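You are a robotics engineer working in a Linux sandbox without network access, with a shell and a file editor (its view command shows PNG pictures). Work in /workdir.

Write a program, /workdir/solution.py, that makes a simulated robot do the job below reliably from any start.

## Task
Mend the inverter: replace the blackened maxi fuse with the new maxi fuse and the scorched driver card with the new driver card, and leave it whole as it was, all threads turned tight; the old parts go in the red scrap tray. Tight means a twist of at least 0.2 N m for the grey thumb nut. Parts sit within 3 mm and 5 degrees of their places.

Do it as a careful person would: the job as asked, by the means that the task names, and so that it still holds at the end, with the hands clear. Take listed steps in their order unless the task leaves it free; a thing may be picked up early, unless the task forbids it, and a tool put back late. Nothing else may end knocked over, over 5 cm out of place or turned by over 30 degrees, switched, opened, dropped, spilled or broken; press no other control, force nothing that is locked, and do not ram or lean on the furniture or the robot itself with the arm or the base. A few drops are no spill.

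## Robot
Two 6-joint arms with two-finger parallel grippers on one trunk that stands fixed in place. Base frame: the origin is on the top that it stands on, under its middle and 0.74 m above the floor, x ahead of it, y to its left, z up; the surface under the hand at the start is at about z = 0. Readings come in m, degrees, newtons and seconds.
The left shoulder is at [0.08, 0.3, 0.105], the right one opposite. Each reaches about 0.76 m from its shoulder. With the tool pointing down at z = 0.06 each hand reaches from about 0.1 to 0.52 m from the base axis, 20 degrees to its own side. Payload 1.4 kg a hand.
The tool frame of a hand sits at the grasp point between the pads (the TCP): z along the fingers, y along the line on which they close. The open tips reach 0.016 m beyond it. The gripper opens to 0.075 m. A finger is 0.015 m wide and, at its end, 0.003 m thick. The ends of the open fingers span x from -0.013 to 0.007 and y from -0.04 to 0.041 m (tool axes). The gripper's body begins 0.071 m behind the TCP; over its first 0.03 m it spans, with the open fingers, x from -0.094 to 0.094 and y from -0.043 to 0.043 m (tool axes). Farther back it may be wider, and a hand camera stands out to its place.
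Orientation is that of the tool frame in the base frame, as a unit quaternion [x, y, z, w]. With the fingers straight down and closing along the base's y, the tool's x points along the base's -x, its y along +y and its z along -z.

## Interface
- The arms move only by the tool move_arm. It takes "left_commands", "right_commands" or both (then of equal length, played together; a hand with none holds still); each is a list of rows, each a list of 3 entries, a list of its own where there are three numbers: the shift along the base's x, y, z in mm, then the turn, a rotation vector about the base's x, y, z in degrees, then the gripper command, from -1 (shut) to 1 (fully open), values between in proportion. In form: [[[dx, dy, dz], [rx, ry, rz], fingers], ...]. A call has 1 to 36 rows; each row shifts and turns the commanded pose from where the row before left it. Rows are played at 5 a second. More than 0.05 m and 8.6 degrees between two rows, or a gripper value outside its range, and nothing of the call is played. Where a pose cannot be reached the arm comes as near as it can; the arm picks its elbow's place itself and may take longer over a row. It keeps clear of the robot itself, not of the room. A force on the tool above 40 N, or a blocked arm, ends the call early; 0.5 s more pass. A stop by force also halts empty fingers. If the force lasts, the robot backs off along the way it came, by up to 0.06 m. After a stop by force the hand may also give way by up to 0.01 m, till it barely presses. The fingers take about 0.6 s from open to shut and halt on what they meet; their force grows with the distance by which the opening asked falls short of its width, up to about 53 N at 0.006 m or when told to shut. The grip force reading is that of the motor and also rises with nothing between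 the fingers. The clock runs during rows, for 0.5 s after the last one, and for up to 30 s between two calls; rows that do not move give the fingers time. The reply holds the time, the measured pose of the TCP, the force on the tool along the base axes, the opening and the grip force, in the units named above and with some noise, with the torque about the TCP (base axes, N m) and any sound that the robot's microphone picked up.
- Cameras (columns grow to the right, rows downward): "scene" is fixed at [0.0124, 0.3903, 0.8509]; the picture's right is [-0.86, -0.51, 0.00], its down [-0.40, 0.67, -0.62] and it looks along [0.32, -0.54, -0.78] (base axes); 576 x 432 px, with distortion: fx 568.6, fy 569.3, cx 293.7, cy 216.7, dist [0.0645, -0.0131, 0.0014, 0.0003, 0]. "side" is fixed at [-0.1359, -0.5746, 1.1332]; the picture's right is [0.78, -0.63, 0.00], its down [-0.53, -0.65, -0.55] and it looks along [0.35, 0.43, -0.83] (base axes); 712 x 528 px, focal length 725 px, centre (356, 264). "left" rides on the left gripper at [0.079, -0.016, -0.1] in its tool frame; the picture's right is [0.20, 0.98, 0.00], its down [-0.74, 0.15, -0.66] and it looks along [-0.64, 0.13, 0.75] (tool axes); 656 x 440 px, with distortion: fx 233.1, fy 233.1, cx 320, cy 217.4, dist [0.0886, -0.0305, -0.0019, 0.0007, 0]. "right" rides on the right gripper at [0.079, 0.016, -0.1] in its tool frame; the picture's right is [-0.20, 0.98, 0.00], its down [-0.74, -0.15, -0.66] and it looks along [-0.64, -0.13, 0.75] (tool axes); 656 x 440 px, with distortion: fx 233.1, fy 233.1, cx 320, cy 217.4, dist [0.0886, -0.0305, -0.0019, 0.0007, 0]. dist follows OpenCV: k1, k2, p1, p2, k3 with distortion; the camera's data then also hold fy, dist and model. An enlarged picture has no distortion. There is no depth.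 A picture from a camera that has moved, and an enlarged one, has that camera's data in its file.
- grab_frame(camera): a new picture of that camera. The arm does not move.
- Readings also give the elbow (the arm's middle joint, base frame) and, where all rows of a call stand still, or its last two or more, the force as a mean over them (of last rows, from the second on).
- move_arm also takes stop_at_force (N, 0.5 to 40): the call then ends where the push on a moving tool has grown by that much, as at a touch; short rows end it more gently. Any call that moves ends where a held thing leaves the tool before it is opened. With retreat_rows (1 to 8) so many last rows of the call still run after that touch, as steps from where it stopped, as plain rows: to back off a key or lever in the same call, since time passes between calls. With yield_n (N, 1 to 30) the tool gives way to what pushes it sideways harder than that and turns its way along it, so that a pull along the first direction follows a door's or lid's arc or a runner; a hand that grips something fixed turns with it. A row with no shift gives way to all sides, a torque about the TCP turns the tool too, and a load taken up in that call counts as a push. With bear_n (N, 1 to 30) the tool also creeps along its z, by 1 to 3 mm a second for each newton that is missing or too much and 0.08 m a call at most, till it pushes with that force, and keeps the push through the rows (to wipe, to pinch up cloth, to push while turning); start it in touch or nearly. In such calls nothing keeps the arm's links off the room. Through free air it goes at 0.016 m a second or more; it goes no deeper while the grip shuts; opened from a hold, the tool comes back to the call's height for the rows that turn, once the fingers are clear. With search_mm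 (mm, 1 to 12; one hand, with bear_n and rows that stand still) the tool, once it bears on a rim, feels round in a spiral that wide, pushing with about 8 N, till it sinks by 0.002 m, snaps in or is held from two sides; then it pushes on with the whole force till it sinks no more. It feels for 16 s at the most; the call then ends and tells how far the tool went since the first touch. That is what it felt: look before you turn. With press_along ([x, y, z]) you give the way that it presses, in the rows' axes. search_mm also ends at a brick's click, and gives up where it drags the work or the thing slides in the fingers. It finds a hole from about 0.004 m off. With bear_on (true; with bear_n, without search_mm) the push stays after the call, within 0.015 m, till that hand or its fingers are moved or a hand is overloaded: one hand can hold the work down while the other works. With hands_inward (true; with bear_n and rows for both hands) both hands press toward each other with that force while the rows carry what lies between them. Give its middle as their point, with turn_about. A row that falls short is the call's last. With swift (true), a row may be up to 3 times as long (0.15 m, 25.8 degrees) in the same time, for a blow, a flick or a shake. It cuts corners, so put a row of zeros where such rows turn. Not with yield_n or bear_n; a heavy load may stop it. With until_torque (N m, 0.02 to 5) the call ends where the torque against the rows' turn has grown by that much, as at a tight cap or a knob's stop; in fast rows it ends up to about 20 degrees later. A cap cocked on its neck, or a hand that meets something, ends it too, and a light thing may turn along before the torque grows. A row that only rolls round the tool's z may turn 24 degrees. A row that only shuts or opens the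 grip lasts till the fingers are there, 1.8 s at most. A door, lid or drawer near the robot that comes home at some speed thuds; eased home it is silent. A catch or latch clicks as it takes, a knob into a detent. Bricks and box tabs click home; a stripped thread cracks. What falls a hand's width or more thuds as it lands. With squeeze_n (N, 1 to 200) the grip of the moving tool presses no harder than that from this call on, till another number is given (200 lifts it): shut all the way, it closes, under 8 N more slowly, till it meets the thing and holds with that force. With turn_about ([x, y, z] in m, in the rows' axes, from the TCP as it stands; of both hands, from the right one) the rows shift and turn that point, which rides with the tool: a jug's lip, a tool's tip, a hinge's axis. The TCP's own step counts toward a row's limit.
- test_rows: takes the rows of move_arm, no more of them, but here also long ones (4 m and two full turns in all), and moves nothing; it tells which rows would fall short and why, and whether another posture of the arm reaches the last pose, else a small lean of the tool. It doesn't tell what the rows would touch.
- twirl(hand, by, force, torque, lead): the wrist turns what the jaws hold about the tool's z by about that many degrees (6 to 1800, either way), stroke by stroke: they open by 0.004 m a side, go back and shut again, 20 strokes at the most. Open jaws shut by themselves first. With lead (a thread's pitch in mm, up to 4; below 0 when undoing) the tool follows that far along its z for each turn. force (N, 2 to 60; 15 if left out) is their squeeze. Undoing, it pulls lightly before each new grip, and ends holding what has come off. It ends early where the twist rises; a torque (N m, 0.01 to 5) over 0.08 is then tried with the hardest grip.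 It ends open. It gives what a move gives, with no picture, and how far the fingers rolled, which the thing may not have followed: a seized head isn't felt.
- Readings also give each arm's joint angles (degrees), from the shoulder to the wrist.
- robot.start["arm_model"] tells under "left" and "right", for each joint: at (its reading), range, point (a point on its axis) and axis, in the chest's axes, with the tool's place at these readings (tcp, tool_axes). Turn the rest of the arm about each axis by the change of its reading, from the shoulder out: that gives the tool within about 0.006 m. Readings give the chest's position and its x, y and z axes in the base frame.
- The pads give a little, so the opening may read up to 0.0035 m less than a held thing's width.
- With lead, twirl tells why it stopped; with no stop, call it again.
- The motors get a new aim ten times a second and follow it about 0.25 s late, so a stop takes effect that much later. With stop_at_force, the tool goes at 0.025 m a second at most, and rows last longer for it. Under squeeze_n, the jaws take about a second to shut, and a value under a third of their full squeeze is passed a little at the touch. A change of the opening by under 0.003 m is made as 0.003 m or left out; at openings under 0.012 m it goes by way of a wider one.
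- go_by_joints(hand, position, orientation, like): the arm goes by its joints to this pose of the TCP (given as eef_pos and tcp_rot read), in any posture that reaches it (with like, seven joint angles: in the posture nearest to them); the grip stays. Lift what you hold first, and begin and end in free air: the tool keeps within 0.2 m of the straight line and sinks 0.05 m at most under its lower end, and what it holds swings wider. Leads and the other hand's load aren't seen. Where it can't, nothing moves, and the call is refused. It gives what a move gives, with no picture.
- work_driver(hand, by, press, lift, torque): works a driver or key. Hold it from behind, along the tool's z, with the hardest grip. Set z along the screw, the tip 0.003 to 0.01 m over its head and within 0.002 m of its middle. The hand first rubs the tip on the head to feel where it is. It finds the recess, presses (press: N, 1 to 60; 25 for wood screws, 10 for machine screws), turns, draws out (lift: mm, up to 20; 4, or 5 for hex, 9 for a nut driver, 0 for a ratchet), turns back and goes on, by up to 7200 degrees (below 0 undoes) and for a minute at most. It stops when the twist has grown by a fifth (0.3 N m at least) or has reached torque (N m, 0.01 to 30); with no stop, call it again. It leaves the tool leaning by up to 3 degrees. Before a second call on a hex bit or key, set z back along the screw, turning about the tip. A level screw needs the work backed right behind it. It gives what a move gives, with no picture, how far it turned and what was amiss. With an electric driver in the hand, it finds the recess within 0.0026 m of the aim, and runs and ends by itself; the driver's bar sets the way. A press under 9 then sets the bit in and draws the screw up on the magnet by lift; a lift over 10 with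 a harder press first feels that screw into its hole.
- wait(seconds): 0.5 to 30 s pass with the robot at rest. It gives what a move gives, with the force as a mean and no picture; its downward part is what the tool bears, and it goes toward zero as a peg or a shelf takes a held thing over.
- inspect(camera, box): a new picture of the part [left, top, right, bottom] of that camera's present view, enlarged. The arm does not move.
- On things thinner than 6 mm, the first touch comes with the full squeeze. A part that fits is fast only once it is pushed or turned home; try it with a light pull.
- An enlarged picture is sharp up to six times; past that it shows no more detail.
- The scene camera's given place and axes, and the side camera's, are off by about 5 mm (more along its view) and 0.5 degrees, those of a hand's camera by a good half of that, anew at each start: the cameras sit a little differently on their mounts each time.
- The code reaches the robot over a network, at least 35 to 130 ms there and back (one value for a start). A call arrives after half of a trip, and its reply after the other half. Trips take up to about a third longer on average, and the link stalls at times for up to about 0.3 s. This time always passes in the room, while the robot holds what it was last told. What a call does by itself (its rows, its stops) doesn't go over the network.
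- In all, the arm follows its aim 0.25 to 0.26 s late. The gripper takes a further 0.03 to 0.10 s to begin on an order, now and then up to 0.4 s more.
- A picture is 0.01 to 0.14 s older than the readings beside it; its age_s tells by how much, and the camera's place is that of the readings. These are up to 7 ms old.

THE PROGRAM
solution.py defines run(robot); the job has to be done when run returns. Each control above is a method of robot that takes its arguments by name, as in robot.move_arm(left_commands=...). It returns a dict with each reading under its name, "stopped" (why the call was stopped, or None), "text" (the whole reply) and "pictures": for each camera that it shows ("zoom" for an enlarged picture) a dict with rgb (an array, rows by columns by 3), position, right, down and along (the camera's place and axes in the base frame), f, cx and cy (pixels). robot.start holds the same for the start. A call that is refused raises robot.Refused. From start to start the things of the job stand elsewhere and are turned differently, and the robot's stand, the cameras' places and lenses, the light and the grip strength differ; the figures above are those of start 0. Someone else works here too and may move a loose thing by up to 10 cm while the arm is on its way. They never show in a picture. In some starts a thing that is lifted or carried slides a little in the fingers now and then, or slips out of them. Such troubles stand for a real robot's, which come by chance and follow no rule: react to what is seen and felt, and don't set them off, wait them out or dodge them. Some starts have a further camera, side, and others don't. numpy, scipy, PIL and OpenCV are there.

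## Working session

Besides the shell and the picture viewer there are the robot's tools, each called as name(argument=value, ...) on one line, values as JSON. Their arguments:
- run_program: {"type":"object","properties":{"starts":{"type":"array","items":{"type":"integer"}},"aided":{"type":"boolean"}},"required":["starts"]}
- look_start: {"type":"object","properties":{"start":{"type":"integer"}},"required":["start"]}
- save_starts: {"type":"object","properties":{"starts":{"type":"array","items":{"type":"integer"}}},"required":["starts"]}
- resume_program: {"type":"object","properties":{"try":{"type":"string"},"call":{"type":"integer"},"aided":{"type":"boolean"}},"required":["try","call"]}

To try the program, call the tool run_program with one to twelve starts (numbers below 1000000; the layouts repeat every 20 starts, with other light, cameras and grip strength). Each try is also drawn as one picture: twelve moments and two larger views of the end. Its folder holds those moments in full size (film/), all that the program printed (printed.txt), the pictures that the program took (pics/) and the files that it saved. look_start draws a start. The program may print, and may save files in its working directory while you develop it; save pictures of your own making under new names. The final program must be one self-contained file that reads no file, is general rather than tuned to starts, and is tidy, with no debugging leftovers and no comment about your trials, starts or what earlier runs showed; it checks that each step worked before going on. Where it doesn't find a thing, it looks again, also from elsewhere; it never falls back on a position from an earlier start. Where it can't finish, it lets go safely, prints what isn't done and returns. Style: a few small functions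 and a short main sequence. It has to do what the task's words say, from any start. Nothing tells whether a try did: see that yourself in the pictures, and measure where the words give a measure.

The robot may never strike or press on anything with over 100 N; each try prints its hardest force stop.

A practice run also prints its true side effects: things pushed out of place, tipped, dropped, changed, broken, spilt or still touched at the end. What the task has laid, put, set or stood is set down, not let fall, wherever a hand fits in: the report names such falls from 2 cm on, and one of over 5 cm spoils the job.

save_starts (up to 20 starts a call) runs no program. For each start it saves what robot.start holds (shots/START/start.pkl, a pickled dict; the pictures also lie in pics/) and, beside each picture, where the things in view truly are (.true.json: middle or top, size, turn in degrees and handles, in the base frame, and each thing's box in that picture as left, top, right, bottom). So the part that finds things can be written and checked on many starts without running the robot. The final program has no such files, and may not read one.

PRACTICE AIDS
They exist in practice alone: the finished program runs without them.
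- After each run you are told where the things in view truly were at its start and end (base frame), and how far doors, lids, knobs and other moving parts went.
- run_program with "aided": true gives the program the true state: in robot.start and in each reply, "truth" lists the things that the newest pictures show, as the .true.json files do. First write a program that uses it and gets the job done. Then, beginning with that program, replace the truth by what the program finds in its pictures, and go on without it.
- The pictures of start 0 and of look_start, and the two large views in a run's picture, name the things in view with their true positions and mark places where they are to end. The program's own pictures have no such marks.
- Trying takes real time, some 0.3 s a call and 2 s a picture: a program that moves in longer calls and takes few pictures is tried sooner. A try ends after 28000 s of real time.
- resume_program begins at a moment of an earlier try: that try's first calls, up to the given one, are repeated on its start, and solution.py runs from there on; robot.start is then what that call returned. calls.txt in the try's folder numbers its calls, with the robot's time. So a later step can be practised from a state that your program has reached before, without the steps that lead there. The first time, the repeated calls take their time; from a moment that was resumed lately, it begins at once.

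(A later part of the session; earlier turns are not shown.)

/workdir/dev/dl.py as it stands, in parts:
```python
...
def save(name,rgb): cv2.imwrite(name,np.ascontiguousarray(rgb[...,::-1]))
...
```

run_program(starts=[232,233,234,235,236,237,238,239,244,248,249,250])

```text
start 232: the program ran to its end; ended at 1943 s after 1251 calls; force stops 0; side effects: none; picture: runs/050_start232/film.png
truly, at the start (base frame, m): inverter guard middle [0.325, 0.0, 0.069], turned -90.0 degrees; inverter cover middle [0.325, 0.0, 0.067], turned -90.0 degrees; new maxi fuse middle [0.219, -0.121, 0.013], turned -131.0 degrees; new driver card middle [0.282, -0.303, 0.012], turned 90.0 degrees; grey thumb nut middle [0.274, 0.086, 0.088], turned -90.0 degrees; grey thumb nut middle [0.376, 0.086, 0.088], turned -90.0 degrees; grey thumb nut middle [0.273, -0.086, 0.088], turned -90.0 degrees; grey thumb nut middle [0.376, -0.086, 0.088], turned -90.0 degrees; inv scrap top [0.357, -0.215, 0.012], turned -90.0 degrees; red scrap tray middle [0.357, -0.215, 0.021], turned -90.0 degrees; inverter chassis middle [0.325, 0.006, 0.048], turned -90.0 degrees; repair kit board middle [0.375, 0.0, 0.011], turned -90.0 degrees; inverter leaflet middle [0.643, 0.0, 0.133], turned -90.0 degrees
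truly, at the end (base frame, m): inverter guard middle [0.325, 0.0, 0.069], turned -90.0 degrees; inverter cover middle [0.326, 0.0, 0.067], turned -90.0 degrees; new maxi fuse middle [0.301, 0.03, 0.037], turned -90.0 degrees; new driver card middle [0.303, -0.024, 0.041], turned -90.0 degrees; grey thumb nut middle [0.274, 0.086, 0.088], turned -48.0 degrees; grey thumb nut middle [0.377, 0.086, 0.088], turned -47.0 degrees; grey thumb nut middle [0.274, -0.087, 0.088], turned -51.0 degrees; grey thumb nut middle [0.377, -0.087, 0.088], turned -66.0 degrees; blackened maxi fuse middle [0.354, -0.257, 0.017], turned -10.0 degrees; scorched driver card middle [0.356, -0.197, 0.016], turned -177.0 degrees; inv scrap top [0.357, -0.215, 0.012], turned -90.0 degrees; red scrap tray middle [0.357, -0.215, 0.021], turned -90.0 degrees; inverter chassis middle [0.325, 0.006, 0.048], turned -90.0 degrees; repair kit board middle [0.375, 0.0, 0.011], turned -90.0 degrees
The inverter is mended.

start 233: the program ran to its end; ended at 2048 s after 1390 calls; force stops 0; side effects: none; picture: runs/050_start233/film.png
truly, at the start (base frame, m): inverter guard middle [0.325, 0.0, 0.069], turned -90.0 degrees; inverter cover middle [0.325, 0.0, 0.067], turned -90.0 degrees; new maxi fuse middle [0.141, -0.161, 0.005], turned -22.0 degrees; new driver card middle [0.199, -0.272, 0.008], turned -100.0 degrees; grey thumb nut middle [0.274, 0.086, 0.088], turned -90.0 degrees; grey thumb nut middle [0.376, 0.086, 0.088], turned -90.0 degrees; grey thumb nut middle [0.273, -0.086, 0.088], turned -90.0 degrees; grey thumb nut middle [0.376, -0.086, 0.088], turned -90.0 degrees; inv scrap top [0.367, -0.193, 0.012], turned 152.0 degrees; red scrap tray middle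 [0.367, -0.193, 0.021], turned 152.0 degrees; inverter chassis middle [0.325, 0.006, 0.048], turned -90.0 degrees; repair kit board middle [0.375, 0.0, 0.011], turned -90.0 degrees; inverter leaflet middle [0.643, 0.0, 0.133], turned -90.0 degrees
truly, at the end (base frame, m): inverter guard middle [0.325, 0.0, 0.069], turned -90.0 degrees; inverter cover middle [0.325, 0.0, 0.067], turned -90.0 degrees; new maxi fuse middle [0.301, 0.03, 0.038], turned -90.0 degrees; new driver card middle [0.303, -0.024, 0.041], turned -90.0 degrees; grey thumb nut middle [0.274, 0.086, 0.088], turned -47.0 degrees; grey thumb nut middle [0.377, 0.087, 0.088], turned 153.0 degrees; grey thumb nut middle [0.274, -0.087, 0.088], turned -139.0 degrees; grey thumb nut middle [0.377, -0.086, 0.088], turned -45.0 degrees; blackened maxi fuse middle [0.39, -0.215, 0.017], turned -4.0 degrees; scorched driver card middle [0.348, -0.192, 0.016], turned -177.0 degrees; inv scrap top [0.367, -0.193, 0.012], turned 152.0 degrees; red scrap tray middle [0.367, -0.193, 0.021], turned 152.0 degrees; inverter chassis middle [0.325, 0.007, 0.048], turned -90.0 degrees; repair kit board middle [0.375, 0.0, 0.011], turned -90.0 degrees
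Trouble: the cover has slipped from the fingers.
Trouble: the new card does not go in.
Trouble: the fingers have missed the guard.
The inverter is mended.

start 234: the program ran to its end; ended at 2078 s after 1329 calls; force stops 0; side effects: none; picture: runs/050_start234/film.png
truly, at the start (base frame, m): inverter guard middle [0.275, 0.1, 0.069], turned -90.0 degrees; inverter cover middle [0.275, 0.1, 0.067], turned -90.0 degrees; new maxi fuse middle [0.168, -0.057, 0.013], turned -101.0 degrees; new driver card middle [0.263, -0.146, 0.012], turned -111.0 degrees; grey thumb nut middle [0.224, 0.186, 0.088], turned -90.0 degrees; grey thumb nut middle [0.326, 0.186, 0.088], turned -90.0 degrees; grey thumb nut middle [0.223, 0.014, 0.088], turned -90.0 degrees; grey thumb nut middle [0.326, 0.014, 0.088], turned -90.0 degrees; inv scrap top [0.355, -0.102, 0.012], turned -177.0 degrees; red scrap tray middle [0.355, -0.102, 0.021], turned -177.0 degrees; repair kit board middle [0.325, 0.1, 0.011], turned -90.0 degrees; inverter chassis middle [0.275, 0.106, 0.048], turned -90.0 degrees; inverter leaflet middle [0.593, 0.1, 0.133], turned -90.0 degrees
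truly, at the end (base frame, m): inverter guard middle [0.276, 0.1, 0.069], turned -90.0 degrees; inverter cover middle [0.275, 0.1, 0.067], turned -90.0 degrees; new maxi fuse middle [0.251, 0.13, 0.037], turned -90.0 degrees; new driver card middle [0.253, 0.076, 0.041], turned -90.0 degrees; grey thumb nut middle [0.224, 0.187, 0.088], turned -63.0 degrees; grey thumb nut middle [0.327, 0.187, 0.088], turned -51.0 degrees; grey thumb nut middle [0.224, 0.014, 0.088], turned -42.0 degrees; grey thumb nut middle [0.327, 0.014, 0.088], turned -99.0 degrees; blackened maxi fuse middle [0.314, -0.119, 0.017], turned -55.0 degrees; scorched driver card middle [0.385, -0.109, 0.016], turned -168.0 degrees; inv scrap top [0.355, -0.102, 0.012], turned -177.0 degrees; red scrap tray middle [0.355, -0.102, 0.021], turned -177.0 degrees; inverter chassis middle [0.275, 0.107, 0.048], turned -90.0 degrees; repair kit board middle [0.325, 0.1, 0.011], turned -90.0 degrees; inverter leaflet middle [0.593, 0.1, 0.133], turned -90.0 degrees
The inverter is mended.

start 235: the program ran to its end; ended at 1790 s after 1173 calls; force stops 0; side effects: none; picture: runs/050_start235/film.png
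truly, at the start (base frame, m): inverter guard middle [0.325, 0.05, 0.069], turned -90.0 degrees; inverter cover middle [0.325, 0.05, 0.067], turned -90.0 degrees; new maxi fuse middle [0.185, -0.15, 0.005], turned 87.0 degrees; new driver card middle [0.225, -0.198, 0.012], turned 87.0 degrees; grey thumb nut middle [0.274, 0.136, 0.088], turned -90.0 degrees; grey thumb nut middle [0.376, 0.136, 0.088], turned -90.0 degrees; grey thumb nut middle [0.273, -0.036, 0.088], turned -90.0 degrees; grey thumb nut middle [0.376, -0.036, 0.088], turned -90.0 degrees; inv scrap top [0.373, -0.132, 0.012], turned -165.0 degrees; red scrap tray middle [0.373, -0.132, 0.021], turned -165.0 degrees; inverter chassis middle [0.325, 0.056, 0.048], turned -90.0 degrees; repair kit board middle [0.375, 0.05, 0.011], turned -90.0 degrees; inverter leaflet middle [0.643, 0.05, 0.133], turned -90.0 degrees
truly, at the end (base frame, m): inverter guard middle [0.326, 0.049, 0.069], turned -90.0 degrees; inverter cover middle [0.325, 0.049, 0.067], turned -90.0 degrees; new maxi fuse middle [0.301, 0.079, 0.038], turned -90.0 degrees; new driver card middle [0.303, 0.026, 0.041], turned -90.0 degrees; grey thumb nut middle [0.274, 0.136, 0.088], turned -72.0 degrees; grey thumb nut middle [0.377, 0.136, 0.088], turned -33.0 degrees; grey thumb nut middle [0.274, -0.037, 0.088], turned -44.0 degrees; grey thumb nut middle [0.377, -0.037, 0.088], turned 54.0 degrees; blackened maxi fuse middle [0.418, -0.126, 0.017], turned -72.0 degrees; scorched driver card middle [0.348, -0.148, 0.016], turned -170.0 degrees; inv scrap top [0.373, -0.132, 0.012], turned -165.0 degrees; inverter chassis middle [0.325, 0.056, 0.048], turned -90.0 degrees; red scrap tray middle [0.373, -0.132, 0.021],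 turned -165.0 degrees; repair kit board middle [0.375, 0.05, 0.011], turned -90.0 degrees
Trouble: the new card is not seen in the other hand.
The inverter is mended.

start 236: the program ran to its end; ended at 1838 s after 1160 calls; force stops 0; side effects: none; picture: runs/050_start236/film.png
truly, at the start (base frame, m): inverter guard middle [0.325, 0.05, 0.069], turned -90.0 degrees; inverter cover middle [0.325, 0.05, 0.067], turned -90.0 degrees; new maxi fuse middle [0.233, -0.125, 0.013], turned -112.0 degrees; new driver card middle [0.261, -0.286, 0.012], turned -164.0 degrees; grey thumb nut middle [0.274, 0.136, 0.088], turned -90.0 degrees; grey thumb nut middle [0.376, 0.136, 0.088], turned -90.0 degrees; grey thumb nut middle [0.273, -0.036, 0.088], turned -90.0 degrees; grey thumb nut middle [0.376, -0.036, 0.088], turned -90.0 degrees; inv scrap top [0.413, -0.146, 0.012], turned 146.0 degrees; red scrap tray middle [0.413, -0.146, 0.021], turned 146.0 degrees; inverter chassis middle [0.325, 0.056, 0.048], turned -90.0 degrees; repair kit board middle [0.375, 0.05, 0.011], turned -90.0 degrees; inverter leaflet middle [0.643, 0.05, 0.133], turned -90.0 degrees
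truly, at the end (base frame, m): inverter guard middle [0.325, 0.049, 0.069], turned -90.0 degrees; inverter cover middle [0.325, 0.05, 0.067], turned -90.0 degrees; new maxi fuse middle [0.301, 0.08, 0.038], turned -90.0 degrees; new driver card middle [0.303, 0.026, 0.041], turned -90.0 degrees; grey thumb nut middle [0.273, 0.136, 0.088], turned -69.0 degrees; grey thumb nut middle [0.376, 0.136, 0.088], turned -166.0 degrees; grey thumb nut middle [0.273, -0.037, 0.088], turned -67.0 degrees; grey thumb nut middle [0.376, -0.037, 0.088], turned 77.0 degrees; blackened maxi fuse middle [0.409, -0.125, 0.017], turned -74.0 degrees; scorched driver card middle [0.436, -0.169, 0.016], turned -174.0 degrees; inv scrap top [0.413, -0.146, 0.012], turned 146.0 degrees; inverter chassis middle [0.325, 0.056, 0.048], turned -90.0 degrees; red scrap tray middle [0.413, -0.146, 0.021], turned 146.0 degrees; repair kit board middle [0.375, 0.05, 0.011], turned -90.0 degrees
The inverter is mended.

start 237: the program ran to its end; ended at 1924 s after 1272 calls; force stops 0; side effects: none; picture: runs/050_start237/film.png
truly, at the start (base frame, m): inverter guard middle [0.325, 0.05, 0.069], turned -90.0 degrees; inverter cover middle [0.325, 0.05, 0.067], turned -90.0 degrees; new maxi fuse middle [0.162, -0.167, 0.005], turned 125.0 degrees; new driver card middle [0.235, -0.26, 0.012], turned -115.0 degrees; grey thumb nut middle [0.274, 0.136, 0.088], turned -90.0 degrees; grey thumb nut middle [0.376, 0.136, 0.088], turned -90.0 degrees; grey thumb nut middle [0.273, -0.036, 0.088], turned -90.0 degrees; grey thumb nut middle [0.376, -0.036, 0.088], turned -90.0 degrees; inv scrap top [0.372, -0.139, 0.012], turned 143.0 degrees; red scrap tray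 middle [0.372, -0.139, 0.021], turned 143.0 degrees; inverter chassis middle [0.325, 0.056, 0.048], turned -90.0 degrees; repair kit board middle [0.375, 0.05, 0.011], turned -90.0 degrees; inverter leaflet middle [0.647, 0.057, 0.133], turned -90.0 degrees
truly, at the end (base frame, m): inverter guard middle [0.325, 0.049, 0.069], turned -90.0 degrees; inverter cover middle [0.325, 0.05, 0.067], turned -90.0 degrees; new maxi fuse middle [0.301, 0.079, 0.038], turned -90.0 degrees; new driver card middle [0.303, 0.025, 0.041], turned -90.0 degrees; grey thumb nut middle [0.274, 0.136, 0.088], turned -60.0 degrees; grey thumb nut middle [0.377, 0.136, 0.088], turned 134.0 degrees; grey thumb nut middle [0.274, -0.037, 0.088], turned -53.0 degrees; grey thumb nut middle [0.377, -0.037, 0.088], turned 54.0 degrees; blackened maxi fuse middle [0.349, -0.131, 0.017], turned -29.0 degrees; scorched driver card middle [0.391, -0.164, 0.016], turned -173.0 degrees; inv scrap top [0.372, -0.139, 0.012], turned 143.0 degrees; red scrap tray middle [0.372, -0.139, 0.021], turned 143.0 degrees; inverter chassis middle [0.325, 0.056, 0.048], turned -90.0 degrees; repair kit board middle [0.375, 0.05, 0.011], turned -90.0 degrees
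The inverter is mended.

start 238: the program ran to its end; ended at 1850 s after 1207 calls; force stops 0; side effects: none; picture: runs/050_start238/film.png
truly, at the start (base frame, m): inverter guard middle [0.325, 0.05, 0.069], turned -90.0 degrees; inverter cover middle [0.325, 0.05, 0.067], turned -90.0 degrees; new maxi fuse middle [0.194, -0.133, 0.007], turned -116.0 degrees; new driver card middle [0.229, -0.237, 0.012], turned 57.0 degrees; grey thumb nut middle [0.274, 0.136, 0.088], turned -90.0 degrees; grey thumb nut middle [0.376, 0.136, 0.088], turned -90.0 degrees; grey thumb nut middle [0.273, -0.036, 0.088], turned -90.0 degrees; grey thumb nut middle [0.376, -0.036, 0.088], turned -90.0 degrees; inv scrap top [0.357, -0.165, 0.012], turned -90.0 degrees; red scrap tray middle [0.357, -0.165, 0.021], turned -90.0 degrees; inverter chassis middle [0.325, 0.056, 0.048], turned -90.0 degrees; repair kit board middle [0.375, 0.05, 0.011], turned -90.0 degrees; inverter leaflet middle [0.643, 0.05, 0.133], turned -90.0 degrees
truly, at the end (base frame, m): inverter guard middle [0.325, 0.05, 0.069], turned -90.0 degrees; inverter cover middle [0.326, 0.049, 0.067], turned -90.0 degrees; new maxi fuse middle [0.301, 0.079, 0.038], turned -90.0 degrees; new driver card middle [0.303, 0.026, 0.041], turned -90.0 degrees; grey thumb nut middle [0.274, 0.136, 0.088], turned -30.0 degrees; grey thumb nut middle [0.377, 0.136, 0.088], turned -47.0 degrees; grey thumb nut middle [0.274, -0.037, 0.088], turned -42.0 degrees; grey thumb nut middle [0.377, -0.037, 0.088], turned -67.0 degrees; blackened maxi fuse middle [0.346, -0.149, 0.017], turned -36.0 degrees; scorched driver card middle [0.36, -0.202, 0.016], turned -179.0 degrees; inv scrap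 top [0.357, -0.165, 0.012], turned -90.0 degrees; red scrap tray middle [0.357, -0.165, 0.021], turned -90.0 degrees; inverter chassis middle [0.325, 0.056, 0.048], turned -90.0 degrees; repair kit board middle [0.375, 0.05, 0.011], turned -90.0 degrees
The inverter is mended.

start 239: the program ran to its end; ended at 2011 s after 1288 calls; force stops 0; side effects: none; picture: runs/050_start239/film.png
truly, at the start (base frame, m): inverter guard middle [0.275, 0.0, 0.069], turned -90.0 degrees; inverter cover middle [0.275, 0.0, 0.067], turned -90.0 degrees; new maxi fuse middle [0.064, -0.123, 0.005], turned 30.0 degrees; new driver card middle [0.16, -0.229, 0.012], turned -122.0 degrees; grey thumb nut middle [0.224, 0.086, 0.088], turned -90.0 degrees; grey thumb nut middle [0.326, 0.086, 0.088], turned -90.0 degrees; grey thumb nut middle [0.223, -0.086, 0.088], turned -90.0 degrees; grey thumb nut middle [0.326, -0.086, 0.088], turned -90.0 degrees; inv scrap top [0.338, -0.172, 0.012], turned -178.0 degrees; red scrap tray middle [0.338, -0.172, 0.021], turned -178.0 degrees; repair kit board middle [0.325, 0.0, 0.011], turned -90.0 degrees; inverter chassis middle [0.275, 0.006, 0.048], turned -90.0 degrees; inverter leaflet middle [0.593, 0.0, 0.133], turned -90.0 degrees
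truly, at the end (base frame, m): inverter guard middle [0.275, 0.0, 0.069], turned -90.0 degrees; inverter cover middle [0.275, 0.0, 0.067], turned -90.0 degrees; new maxi fuse middle [0.251, 0.03, 0.038], turned -90.0 degrees; new driver card middle [0.253, -0.024, 0.041], turned -90.0 degrees; grey thumb nut middle [0.224, 0.087, 0.088], turned -59.0 degrees; grey thumb nut middle [0.327, 0.086, 0.088], turned -88.0 degrees; grey thumb nut middle [0.223, -0.086, 0.088], turned -43.0 degrees; grey thumb nut middle [0.326, -0.087, 0.088], turned -37.0 degrees; blackened maxi fuse middle [0.305, -0.182, 0.017], turned -35.0 degrees; scorched driver card middle [0.359, -0.161, 0.016], turned -143.0 degrees; inv scrap top [0.338, -0.172, 0.012], turned -178.0 degrees; inverter chassis middle [0.275, 0.006, 0.048], turned -90.0 degrees; red scrap tray middle [0.338, -0.172, 0.021], turned -178.0 degrees; repair kit board middle [0.325, 0.0, 0.011], turned -90.0 degrees; inverter leaflet middle [0.593, 0.0, 0.133], turned -90.0 degrees
Trouble: the fingers have missed the new card.
The inverter is mended.

start 244: the program ran to its end; ended at 1956 s after 1323 calls; force stops 0; side effects: none; picture: runs/050_start244/film.png
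truly, at the start (base frame, m): inverter guard middle [0.325, 0.1, 0.069], turned -90.0 degrees; inverter cover middle [0.325, 0.1, 0.067], turned -90.0 degrees; new maxi fuse middle [0.151, -0.108, 0.005], turned -124.0 degrees; new driver card middle [0.128, -0.208, 0.004], turned 93.0 degrees; grey thumb nut middle [0.274, 0.186, 0.088], turned -90.0 degrees; grey thumb nut middle [0.376, 0.186, 0.088], turned -90.0 degrees; grey thumb nut middle [0.273, 0.014, 0.088], turned -90.0 degrees; grey thumb nut middle [0.376, 0.014, 0.088], turned -90.0 degrees; inv scrap top [0.349, -0.088, 0.012], turned -126.0 degrees; inverter chassis middle [0.325, 0.106, 0.048], turned -90.0 degrees; repair kit board middle [0.375, 0.1, 0.011], turned -90.0 degrees; red scrap tray middle [0.349, -0.088, 0.021], turned -126.0 degrees; inverter leaflet middle [0.643, 0.1, 0.133], turned -90.0 degrees
truly, at the end (base frame, m): inverter guard middle [0.326, 0.1, 0.069], turned -90.0 degrees; inverter cover middle [0.325, 0.1, 0.067], turned -90.0 degrees; new maxi fuse middle [0.301, 0.13, 0.038], turned -90.0 degrees; new driver card middle [0.303, 0.076, 0.041], turned -90.0 degrees; grey thumb nut middle [0.274, 0.187, 0.088], turned -62.0 degrees; grey thumb nut middle [0.377, 0.186, 0.088], turned -68.0 degrees; grey thumb nut middle [0.273, 0.014, 0.088], turned -39.0 degrees; grey thumb nut middle [0.376, 0.013, 0.088], turned -64.0 degrees; blackened maxi fuse middle [0.377, -0.062, 0.017], turned -34.0 degrees; scorched driver card middle [0.337, -0.119, 0.016], turned -165.0 degrees; inv scrap top [0.349, -0.088, 0.012], turned -126.0 degrees; red scrap tray middle [0.349, -0.088, 0.021], turned -126.0 degrees; inverter chassis middle [0.325, 0.106, 0.048], turned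 -90.0 degrees; repair kit board middle [0.375, 0.1, 0.011], turned -90.0 degrees
The inverter is mended.

start 248: the program ran to its end; ended at 1881 s after 1202 calls; force stops 0; side effects: none; picture: runs/050_start248/film.png
truly, at the start (base frame, m): inverter guard middle [0.275, 0.1, 0.069], turned -90.0 degrees; inverter cover middle [0.275, 0.1, 0.067], turned -90.0 degrees; new maxi fuse middle [0.153, -0.056, 0.01], turned 14.0 degrees; new driver card middle [0.018, -0.137, 0.004], turned -44.0 degrees; grey thumb nut middle [0.224, 0.186, 0.088], turned -90.0 degrees; grey thumb nut middle [0.326, 0.186, 0.088], turned -90.0 degrees; grey thumb nut middle [0.223, 0.014, 0.088], turned -90.0 degrees; grey thumb nut middle [0.326, 0.014, 0.088], turned -90.0 degrees; inv scrap top [0.295, -0.104, 0.012], turned 142.0 degrees; repair kit board middle [0.325, 0.1, 0.011], turned -90.0 degrees; inverter chassis middle [0.275, 0.106, 0.048], turned -90.0 degrees; red scrap tray middle [0.295, -0.104, 0.021], turned 142.0 degrees; inverter leaflet middle [0.593, 0.1, 0.133], turned -90.0 degrees
truly, at the end (base frame, m): inverter guard middle [0.275, 0.1, 0.069], turned -90.0 degrees; inverter cover middle [0.275, 0.099, 0.067], turned -90.0 degrees; new driver card middle [0.253, 0.076, 0.041], turned -90.0 degrees; grey thumb nut middle [0.224, 0.186, 0.088], turned -42.0 degrees; grey thumb nut middle [0.327, 0.186, 0.088], turned -68.0 degrees; grey thumb nut middle [0.224, 0.013, 0.088], turned -61.0 degrees; grey thumb nut middle [0.327, 0.013, 0.088], turned -78.0 degrees; blackened maxi fuse middle [0.26, -0.094, 0.017], turned -64.0 degrees; scorched driver card middle [0.317, -0.128, 0.016], turned -163.0 degrees; inv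 scrap top [0.295, -0.104, 0.012], turned 142.0 degrees; red scrap tray middle [0.295, -0.104, 0.021], turned 142.0 degrees; inverter chassis middle [0.275, 0.106, 0.048], turned -90.0 degrees; repair kit board middle [0.325, 0.1, 0.011], turned -90.0 degrees; inverter leaflet middle [0.593, 0.1, 0.133], turned -90.0 degrees
Trouble: the right arm was stopped on its way.
The inverter is mended.

start 249: the program ran to its end; ended at 1798 s after 1180 calls; force stops 0; side effects: none; picture: runs/050_start249/film.png
truly, at the start (base frame, m): inverter guard middle [0.325, 0.1, 0.069], turned -90.0 degrees; inverter cover middle [0.325, 0.1, 0.067], turned -90.0 degrees; new maxi fuse middle [0.076, -0.03, 0.005], turned 4.0 degrees; new driver card middle [0.211, -0.163, 0.012], turned 99.0 degrees; grey thumb nut middle [0.274, 0.186, 0.088], turned -90.0 degrees; grey thumb nut middle [0.376, 0.186, 0.088], turned -90.0 degrees; grey thumb nut middle [0.273, 0.014, 0.088], turned -90.0 degrees; grey thumb nut middle [0.376, 0.014, 0.088], turned -90.0 degrees; inv scrap top [0.383, -0.087, 0.012], turned -41.0 degrees; inverter chassis middle [0.325, 0.106, 0.048], turned -90.0 degrees; repair kit board middle [0.375, 0.1, 0.011], turned -90.0 degrees; red scrap tray middle [0.383, -0.087, 0.021], turned -41.0 degrees; inverter leaflet middle [0.643, 0.1, 0.133], turned -90.0 degrees
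truly, at the end (base frame, m): inverter guard middle [0.325, 0.1, 0.069], turned -90.0 degrees; inverter cover middle [0.325, 0.1, 0.067], turned -90.0 degrees; new maxi fuse middle [0.301, 0.13, 0.038], turned -90.0 degrees; new driver card middle [0.303, 0.076, 0.041], turned -90.0 degrees; grey thumb nut middle [0.274, 0.186, 0.088], turned -22.0 degrees; grey thumb nut middle [0.377, 0.187, 0.088], turned -51.0 degrees; grey thumb nut middle [0.274, 0.013, 0.088], turned -41.0 degrees; grey thumb nut middle [0.377, 0.014, 0.088], turned 29.0 degrees; blackened maxi fuse middle [0.357, -0.076, 0.017], turned -63.0 degrees; scorched driver card middle [0.403, -0.113, 0.016], turned -167.0 degrees; inv scrap top [0.383, -0.087, 0.012], turned -41.0 degrees; inverter chassis middle [0.325, 0.106, 0.048], turned -90.0 degrees; red scrap tray middle [0.383, -0.087, 0.021], turned -41.0 degrees; repair kit board middle [0.375, 0.1, 0.011], turned -90.0 degrees
The inverter is mended.

start 250: the program ran to its end; ended at 1909 s after 1266 calls; force stops 0; side effects: none; picture: runs/050_start250/film.png
truly, at the start (base frame, m): inverter guard middle [0.325, 0.05, 0.069], turned -90.0 degrees; inverter cover middle [0.325, 0.05, 0.067], turned -90.0 degrees; new maxi fuse middle [0.287, -0.137, 0.013], turned -5.0 degrees; new driver card middle [0.19, -0.225, 0.008], turned 127.0 degrees; grey thumb nut middle [0.273, 0.136, 0.088], turned -90.0 degrees; grey thumb nut middle [0.376, 0.136, 0.088], turned -90.0 degrees; grey thumb nut middle [0.273, -0.036, 0.088], turned -90.0 degrees; grey thumb nut middle [0.376, -0.036, 0.088], turned -90.0 degrees; inv scrap top [0.381, -0.144, 0.012], turned -128.0 degrees; red scrap tray middle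 [0.381, -0.144, 0.021], turned -128.0 degrees; inverter chassis middle [0.325, 0.057, 0.048], turned -90.0 degrees; repair kit board middle [0.375, 0.05, 0.011], turned -90.0 degrees; inverter leaflet middle [0.643, 0.05, 0.133], turned -90.0 degrees
truly, at the end (base frame, m): inverter guard middle [0.325, 0.05, 0.069], turned -90.0 degrees; inverter cover middle [0.325, 0.05, 0.067], turned -90.0 degrees; new maxi fuse middle [0.301, 0.08, 0.038], turned -90.0 degrees; new driver card middle [0.303, 0.026, 0.041], turned -90.0 degrees; grey thumb nut middle [0.274, 0.136, 0.088], turned -51.0 degrees; grey thumb nut middle [0.377, 0.136, 0.088], turned -44.0 degrees; grey thumb nut middle [0.274, -0.037, 0.088], turned -23.0 degrees; grey thumb nut middle [0.377, -0.037, 0.088], turned -60.0 degrees; blackened maxi fuse middle [0.417, -0.12, 0.017], turned -76.0 degrees; scorched driver card middle [0.364, -0.173, 0.016], turned -176.0 degrees; inv scrap top [0.381, -0.144, 0.012], turned -129.0 degrees; red scrap tray middle [0.381, -0.144, 0.021], turned -129.0 degrees; inverter chassis middle [0.325, 0.056, 0.048], turned -90.0 degrees; repair kit board middle [0.375, 0.05, 0.011], turned -90.0 degrees
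The inverter is mended.
```

```bash
cd /workdir; for s in 248 233 235 239; do echo == $s; ls runs/050_start$s/pics | grep png | sort -n | awk -F_ '$1>430 && $1<1100' | tr '\n' ' '; echo; done; ls dev; ls *.md *.txt 2>/dev/null; grep -v -E 'move_arm$|grab_frame$|inspect$' runs/050_start233/calls.txt | head -20
```

```text
== 248
431_left.png 432_zoom.png 440_left.png 441_zoom.png 447_left.png 448_zoom.png 454_left.png 455_zoom.png 466_left.png 467_zoom.png 471_left.png 472_zoom.png 478_left.png 479_zoom.png 487_right.png 489_right.png 499_left.png 501_left.png 523_left.png 524_zoom.png 527_left.png 528_zoom.png 537_left.png 538_zoom.png 539_zoom.png 543_right.png 544_zoom.png 552_right.png 553_zoom.png 563_right.png 564_zoom.png 579_zoom.png 584_zoom.png 586_zoom.png 588_zoom.png 598_zoom.png 607_zoom.png 611_left.png 612_zoom.png 614_zoom.png 628_zoom.png 635_left.png 637_left.png 647_right.png 649_right.png 666_right.png 667_zoom.png 671_right.png 672_zoom.png 679_right.png 680_zoom.png 681_zoom.png 684_right.png 685_zoom.png 698_right.png 699_zoom.png 703_right.png 704_zoom.png 716_right.png 717_zoom.png 723_right.png 724_zoom.png 732_zoom.png 737_zoom.png 740_zoom.png 742_zoom.png 749_zoom.png 759_zoom.png 763_left.png 764_zoom.png 766_zoom.png 775_zoom.png 782_left.png 783_zoom.png 790_left.png 791_zoom.png 796_left.png 797_zoom.png 802_left.png 803_zoom.png 818_left.png 819_zoom.png 824_left.png 825_zoom.png 830_left.png 831_zoom.png 841_left.png 842_zoom.png 855_left.png 856_zoom.png 871_left.png 872_zoom.png 874_left.png 968_left.png 969_zoom.png 977_left.png 978_zoom.png 980_left.png 1059_left.png 1060_zoom.png 1075_left.png 1076_zoom.png 1078_left.png 
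== 233
444_right.png 445_zoom.png 460_left.png 461_zoom.png 472_left.png 473_zoom.png 485_left.png 486_zoom.png 489_left.png 490_zoom.png 497_left.png 498_zoom.png 503_left.png 504_zoom.png 514_left.png 515_zoom.png 521_left.png 522_zoom.png 527_left.png 528_zoom.png 535_right.png 537_right.png 546_left.png 548_left.png 568_left.png 569_zoom.png 573_left.png 574_zoom.png 586_left.png 587_zoom.png 588_zoom.png 592_right.png 593_zoom.png 602_right.png 603_zoom.png 610_right.png 611_zoom.png 625_zoom.png 630_zoom.png 633_zoom.png 635_zoom.png 637_zoom.png 642_zoom.png 646_left.png 647_zoom.png 649_zoom.png 663_zoom.png 670_left.png 673_left.png 686_right.png 688_right.png 715_right.png 716_zoom.png 720_right.png 721_zoom.png 728_right.png 729_zoom.png 730_zoom.png 733_right.png 734_zoom.png 747_right.png 748_zoom.png 756_right.png 757_zoom.png 767_zoom.png 772_zoom.png 774_zoom.png 776_zoom.png 782_zoom.png 795_zoom.png 799_left.png 800_zoom.png 802_zoom.png 814_zoom.png 816_zoom.png 828_zoom.png 830_zoom.png 843_zoom.png 845_zoom.png 857_zoom.png 859_zoom.png 871_zoom.png 873_zoom.png 885_zoom.png 887_zoom.png 900_zoom.png 902_zoom.png 912_zoom.png 914_zoom.png 926_zoom.png 928_zoom.png 940_zoom.png 947_left.png 948_zoom.png 950_zoom.png 965_zoom.png 972_left.png 973_zoom.png 990_left.png 991_zoom.png 994_left.png 995_zoom.png 1006_left.png 1007_zoom.png 1012_left.png 1013_zoom.png 1020_left.png 1021_zoom.png 1033_left.png 1034_zoom.png 1039_left.png 1040_zoom.png 1045_left.png 1046_zoom.png 1051_left.png 1052_zoom.png 1067_left.png 1068_zoom.png 1084_left.png 1085_zoom.png 1087_left.png 
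== 235
433_left.png 434_zoom.png 442_left.png 443_zoom.png 449_left.png 450_zoom.png 459_left.png 460_zoom.png 469_left.png 470_zoom.png 475_left.png 476_zoom.png 485_right.png 487_right.png 498_left.png 500_left.png 521_left.png 522_zoom.png 525_left.png 526_zoom.png 536_left.png 537_zoom.png 538_zoom.png 542_right.png 543_zoom.png 551_zoom.png 556_zoom.png 558_zoom.png 561_zoom.png 565_zoom.png 574_zoom.png 578_left.png 579_zoom.png 581_zoom.png 596_zoom.png 602_left.png 604_left.png 610_right.png 612_right.png 625_right.png 626_zoom.png 631_right.png 632_zoom.png 639_right.png 640_zoom.png 641_zoom.png 644_right.png 645_zoom.png 653_zoom.png 658_zoom.png 660_zoom.png 663_zoom.png 668_zoom.png 676_zoom.png 681_zoom.png 683_zoom.png 685_zoom.png 688_zoom.png 697_zoom.png 702_left.png 703_zoom.png 705_zoom.png 714_zoom.png 721_left.png 722_zoom.png 733_left.png 734_zoom.png 739_left.png 740_zoom.png 750_left.png 751_zoom.png 766_left.png 767_zoom.png 776_left.png 777_zoom.png 782_left.png 783_zoom.png 788_left.png 789_zoom.png 801_left.png 802_zoom.png 814_left.png 815_zoom.png 817_left.png 910_left.png 911_zoom.png 920_left.png 921_zoom.png 923_left.png 1007_right.png 1008_zoom.png 1019_right.png 1020_zoom.png 1022_right.png 
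== 239
436_left.png 437_zoom.png 443_left.png 444_zoom.png 450_left.png 451_zoom.png 458_left.png 459_zoom.png 468_left.png 469_zoom.png 474_left.png 475_zoom.png 485_right.png 487_right.png 496_left.png 498_left.png 520_left.png 521_zoom.png 524_left.png 525_zoom.png 535_left.png 536_zoom.png 537_zoom.png 541_right.png 542_zoom.png 552_right.png 553_zoom.png 563_right.png 564_zoom.png 574_zoom.png 579_zoom.png 581_zoom.png 583_zoom.png 593_zoom.png 602_zoom.png 606_left.png 607_zoom.png 609_zoom.png 621_zoom.png 623_zoom.png 635_zoom.png 641_left.png 643_left.png 654_right.png 656_right.png 673_right.png 674_zoom.png 678_right.png 679_zoom.png 686_right.png 687_zoom.png 688_zoom.png 692_left.png 693_zoom.png 707_right.png 708_zoom.png 712_right.png 713_zoom.png 723_right.png 724_zoom.png 732_right.png 733_zoom.png 745_zoom.png 750_zoom.png 752_zoom.png 754_zoom.png 758_zoom.png 769_zoom.png 773_left.png 774_zoom.png 776_zoom.png 785_zoom.png 787_zoom.png 801_zoom.png 808_left.png 809_zoom.png 815_left.png 816_zoom.png 822_left.png 823_zoom.png 829_left.png 830_zoom.png 845_left.png 846_zoom.png 850_left.png 851_zoom.png 856_left.png 857_zoom.png 864_left.png 865_zoom.png 881_left.png 882_zoom.png 897_left.png 898_zoom.png 900_left.png 990_left.png 991_zoom.png 1005_left.png 1006_zoom.png 1008_left.png 
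base0.py
core.py
core_old.py
dbg.py
dl.py
drop.py
e1.py
e10.py
e11.py
e12.py
e13.py
e14.py
e15.py
e2.py
e3.py
e4.py
e5.py
e6.py
e7.py
e8.py
e9.py
ed.py
fake.py
final.py
job.py
job0.py
job1.py
jumps.py
kin.py
kin0.py
lint.py
marks.py
new.py
ns.py
off.py
parts.py
r.py
r2.py
r_drop.py
r_drop2.py
r_t209.py
r_t213.py
replay.py
seen.py
sim.py
slides.py
things.py
tr.sh
tt.py
vis0.py
final_036.txt
final_040.txt
final_049.txt
final_050.txt
428 682.1 s go_by_joints
429 682.9 s go_by_joints
430 683.6 s go_by_joints
508 784.2 s go_by_joints
650 977.9 s go_by_joints
879 1257.4 s go_by_joints
880 1258.2 s go_by_joints
921 1305.5 s go_by_joints
922 1306.3 s go_by_joints
```

View /workdir/runs/050_start248/film.png

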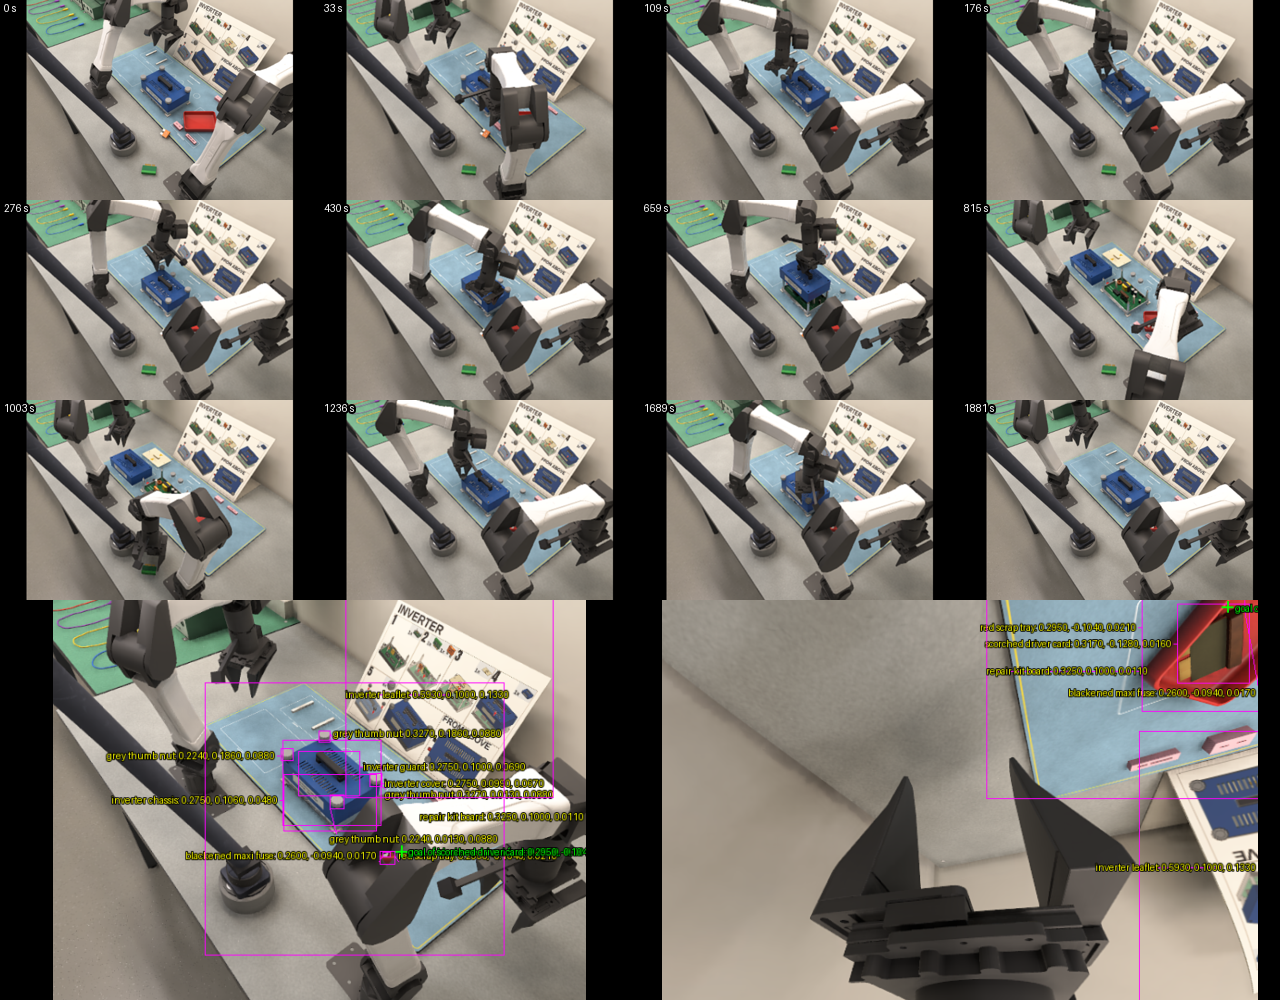

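```bash
cd /workdir; cat > /tmp/mont.py <<'E'
import sys
from PIL import Image, ImageDraw
out=sys.argv[1]; fs=sys.argv[2:]
n=len(fs); c=4; r=(n+c-1)//c
M=Image.new('RGB',(480*c,330*r))
for i,f in enumerate(fs):
    s,p=f.split(':'); import glob
    g=glob.glob(f'runs/*_start{s}/pics/{p}_*.png')[-1]
    im=Image.open(g).convert('RGB').resize((480,330)); ImageDraw.Draw(im).text((5,5),f,fill='yellow'); M.paste(im,((i%c)*480,(i//c)*330))
M.save(out)
E
python3 /tmp/mont.py /tmp/a.png 248:628 248:764 248:766 248:775 235:658 235:660 235:663 235:668 235:676 235:681 235:688 235:714
python3 /tmp/mont.py /tmp/b.png 233:795 233:800 233:802 233:814 233:816 233:828 233:843 233:857 233:871 233:885 233:900 233:912 233:926 233:940 233:950 233:965
ls runs/050_start233/pics | grep png | sort -n | awk -F_ '$1>400 && $1<520' | tr '\n' ' '
```

```text
(no output)
```

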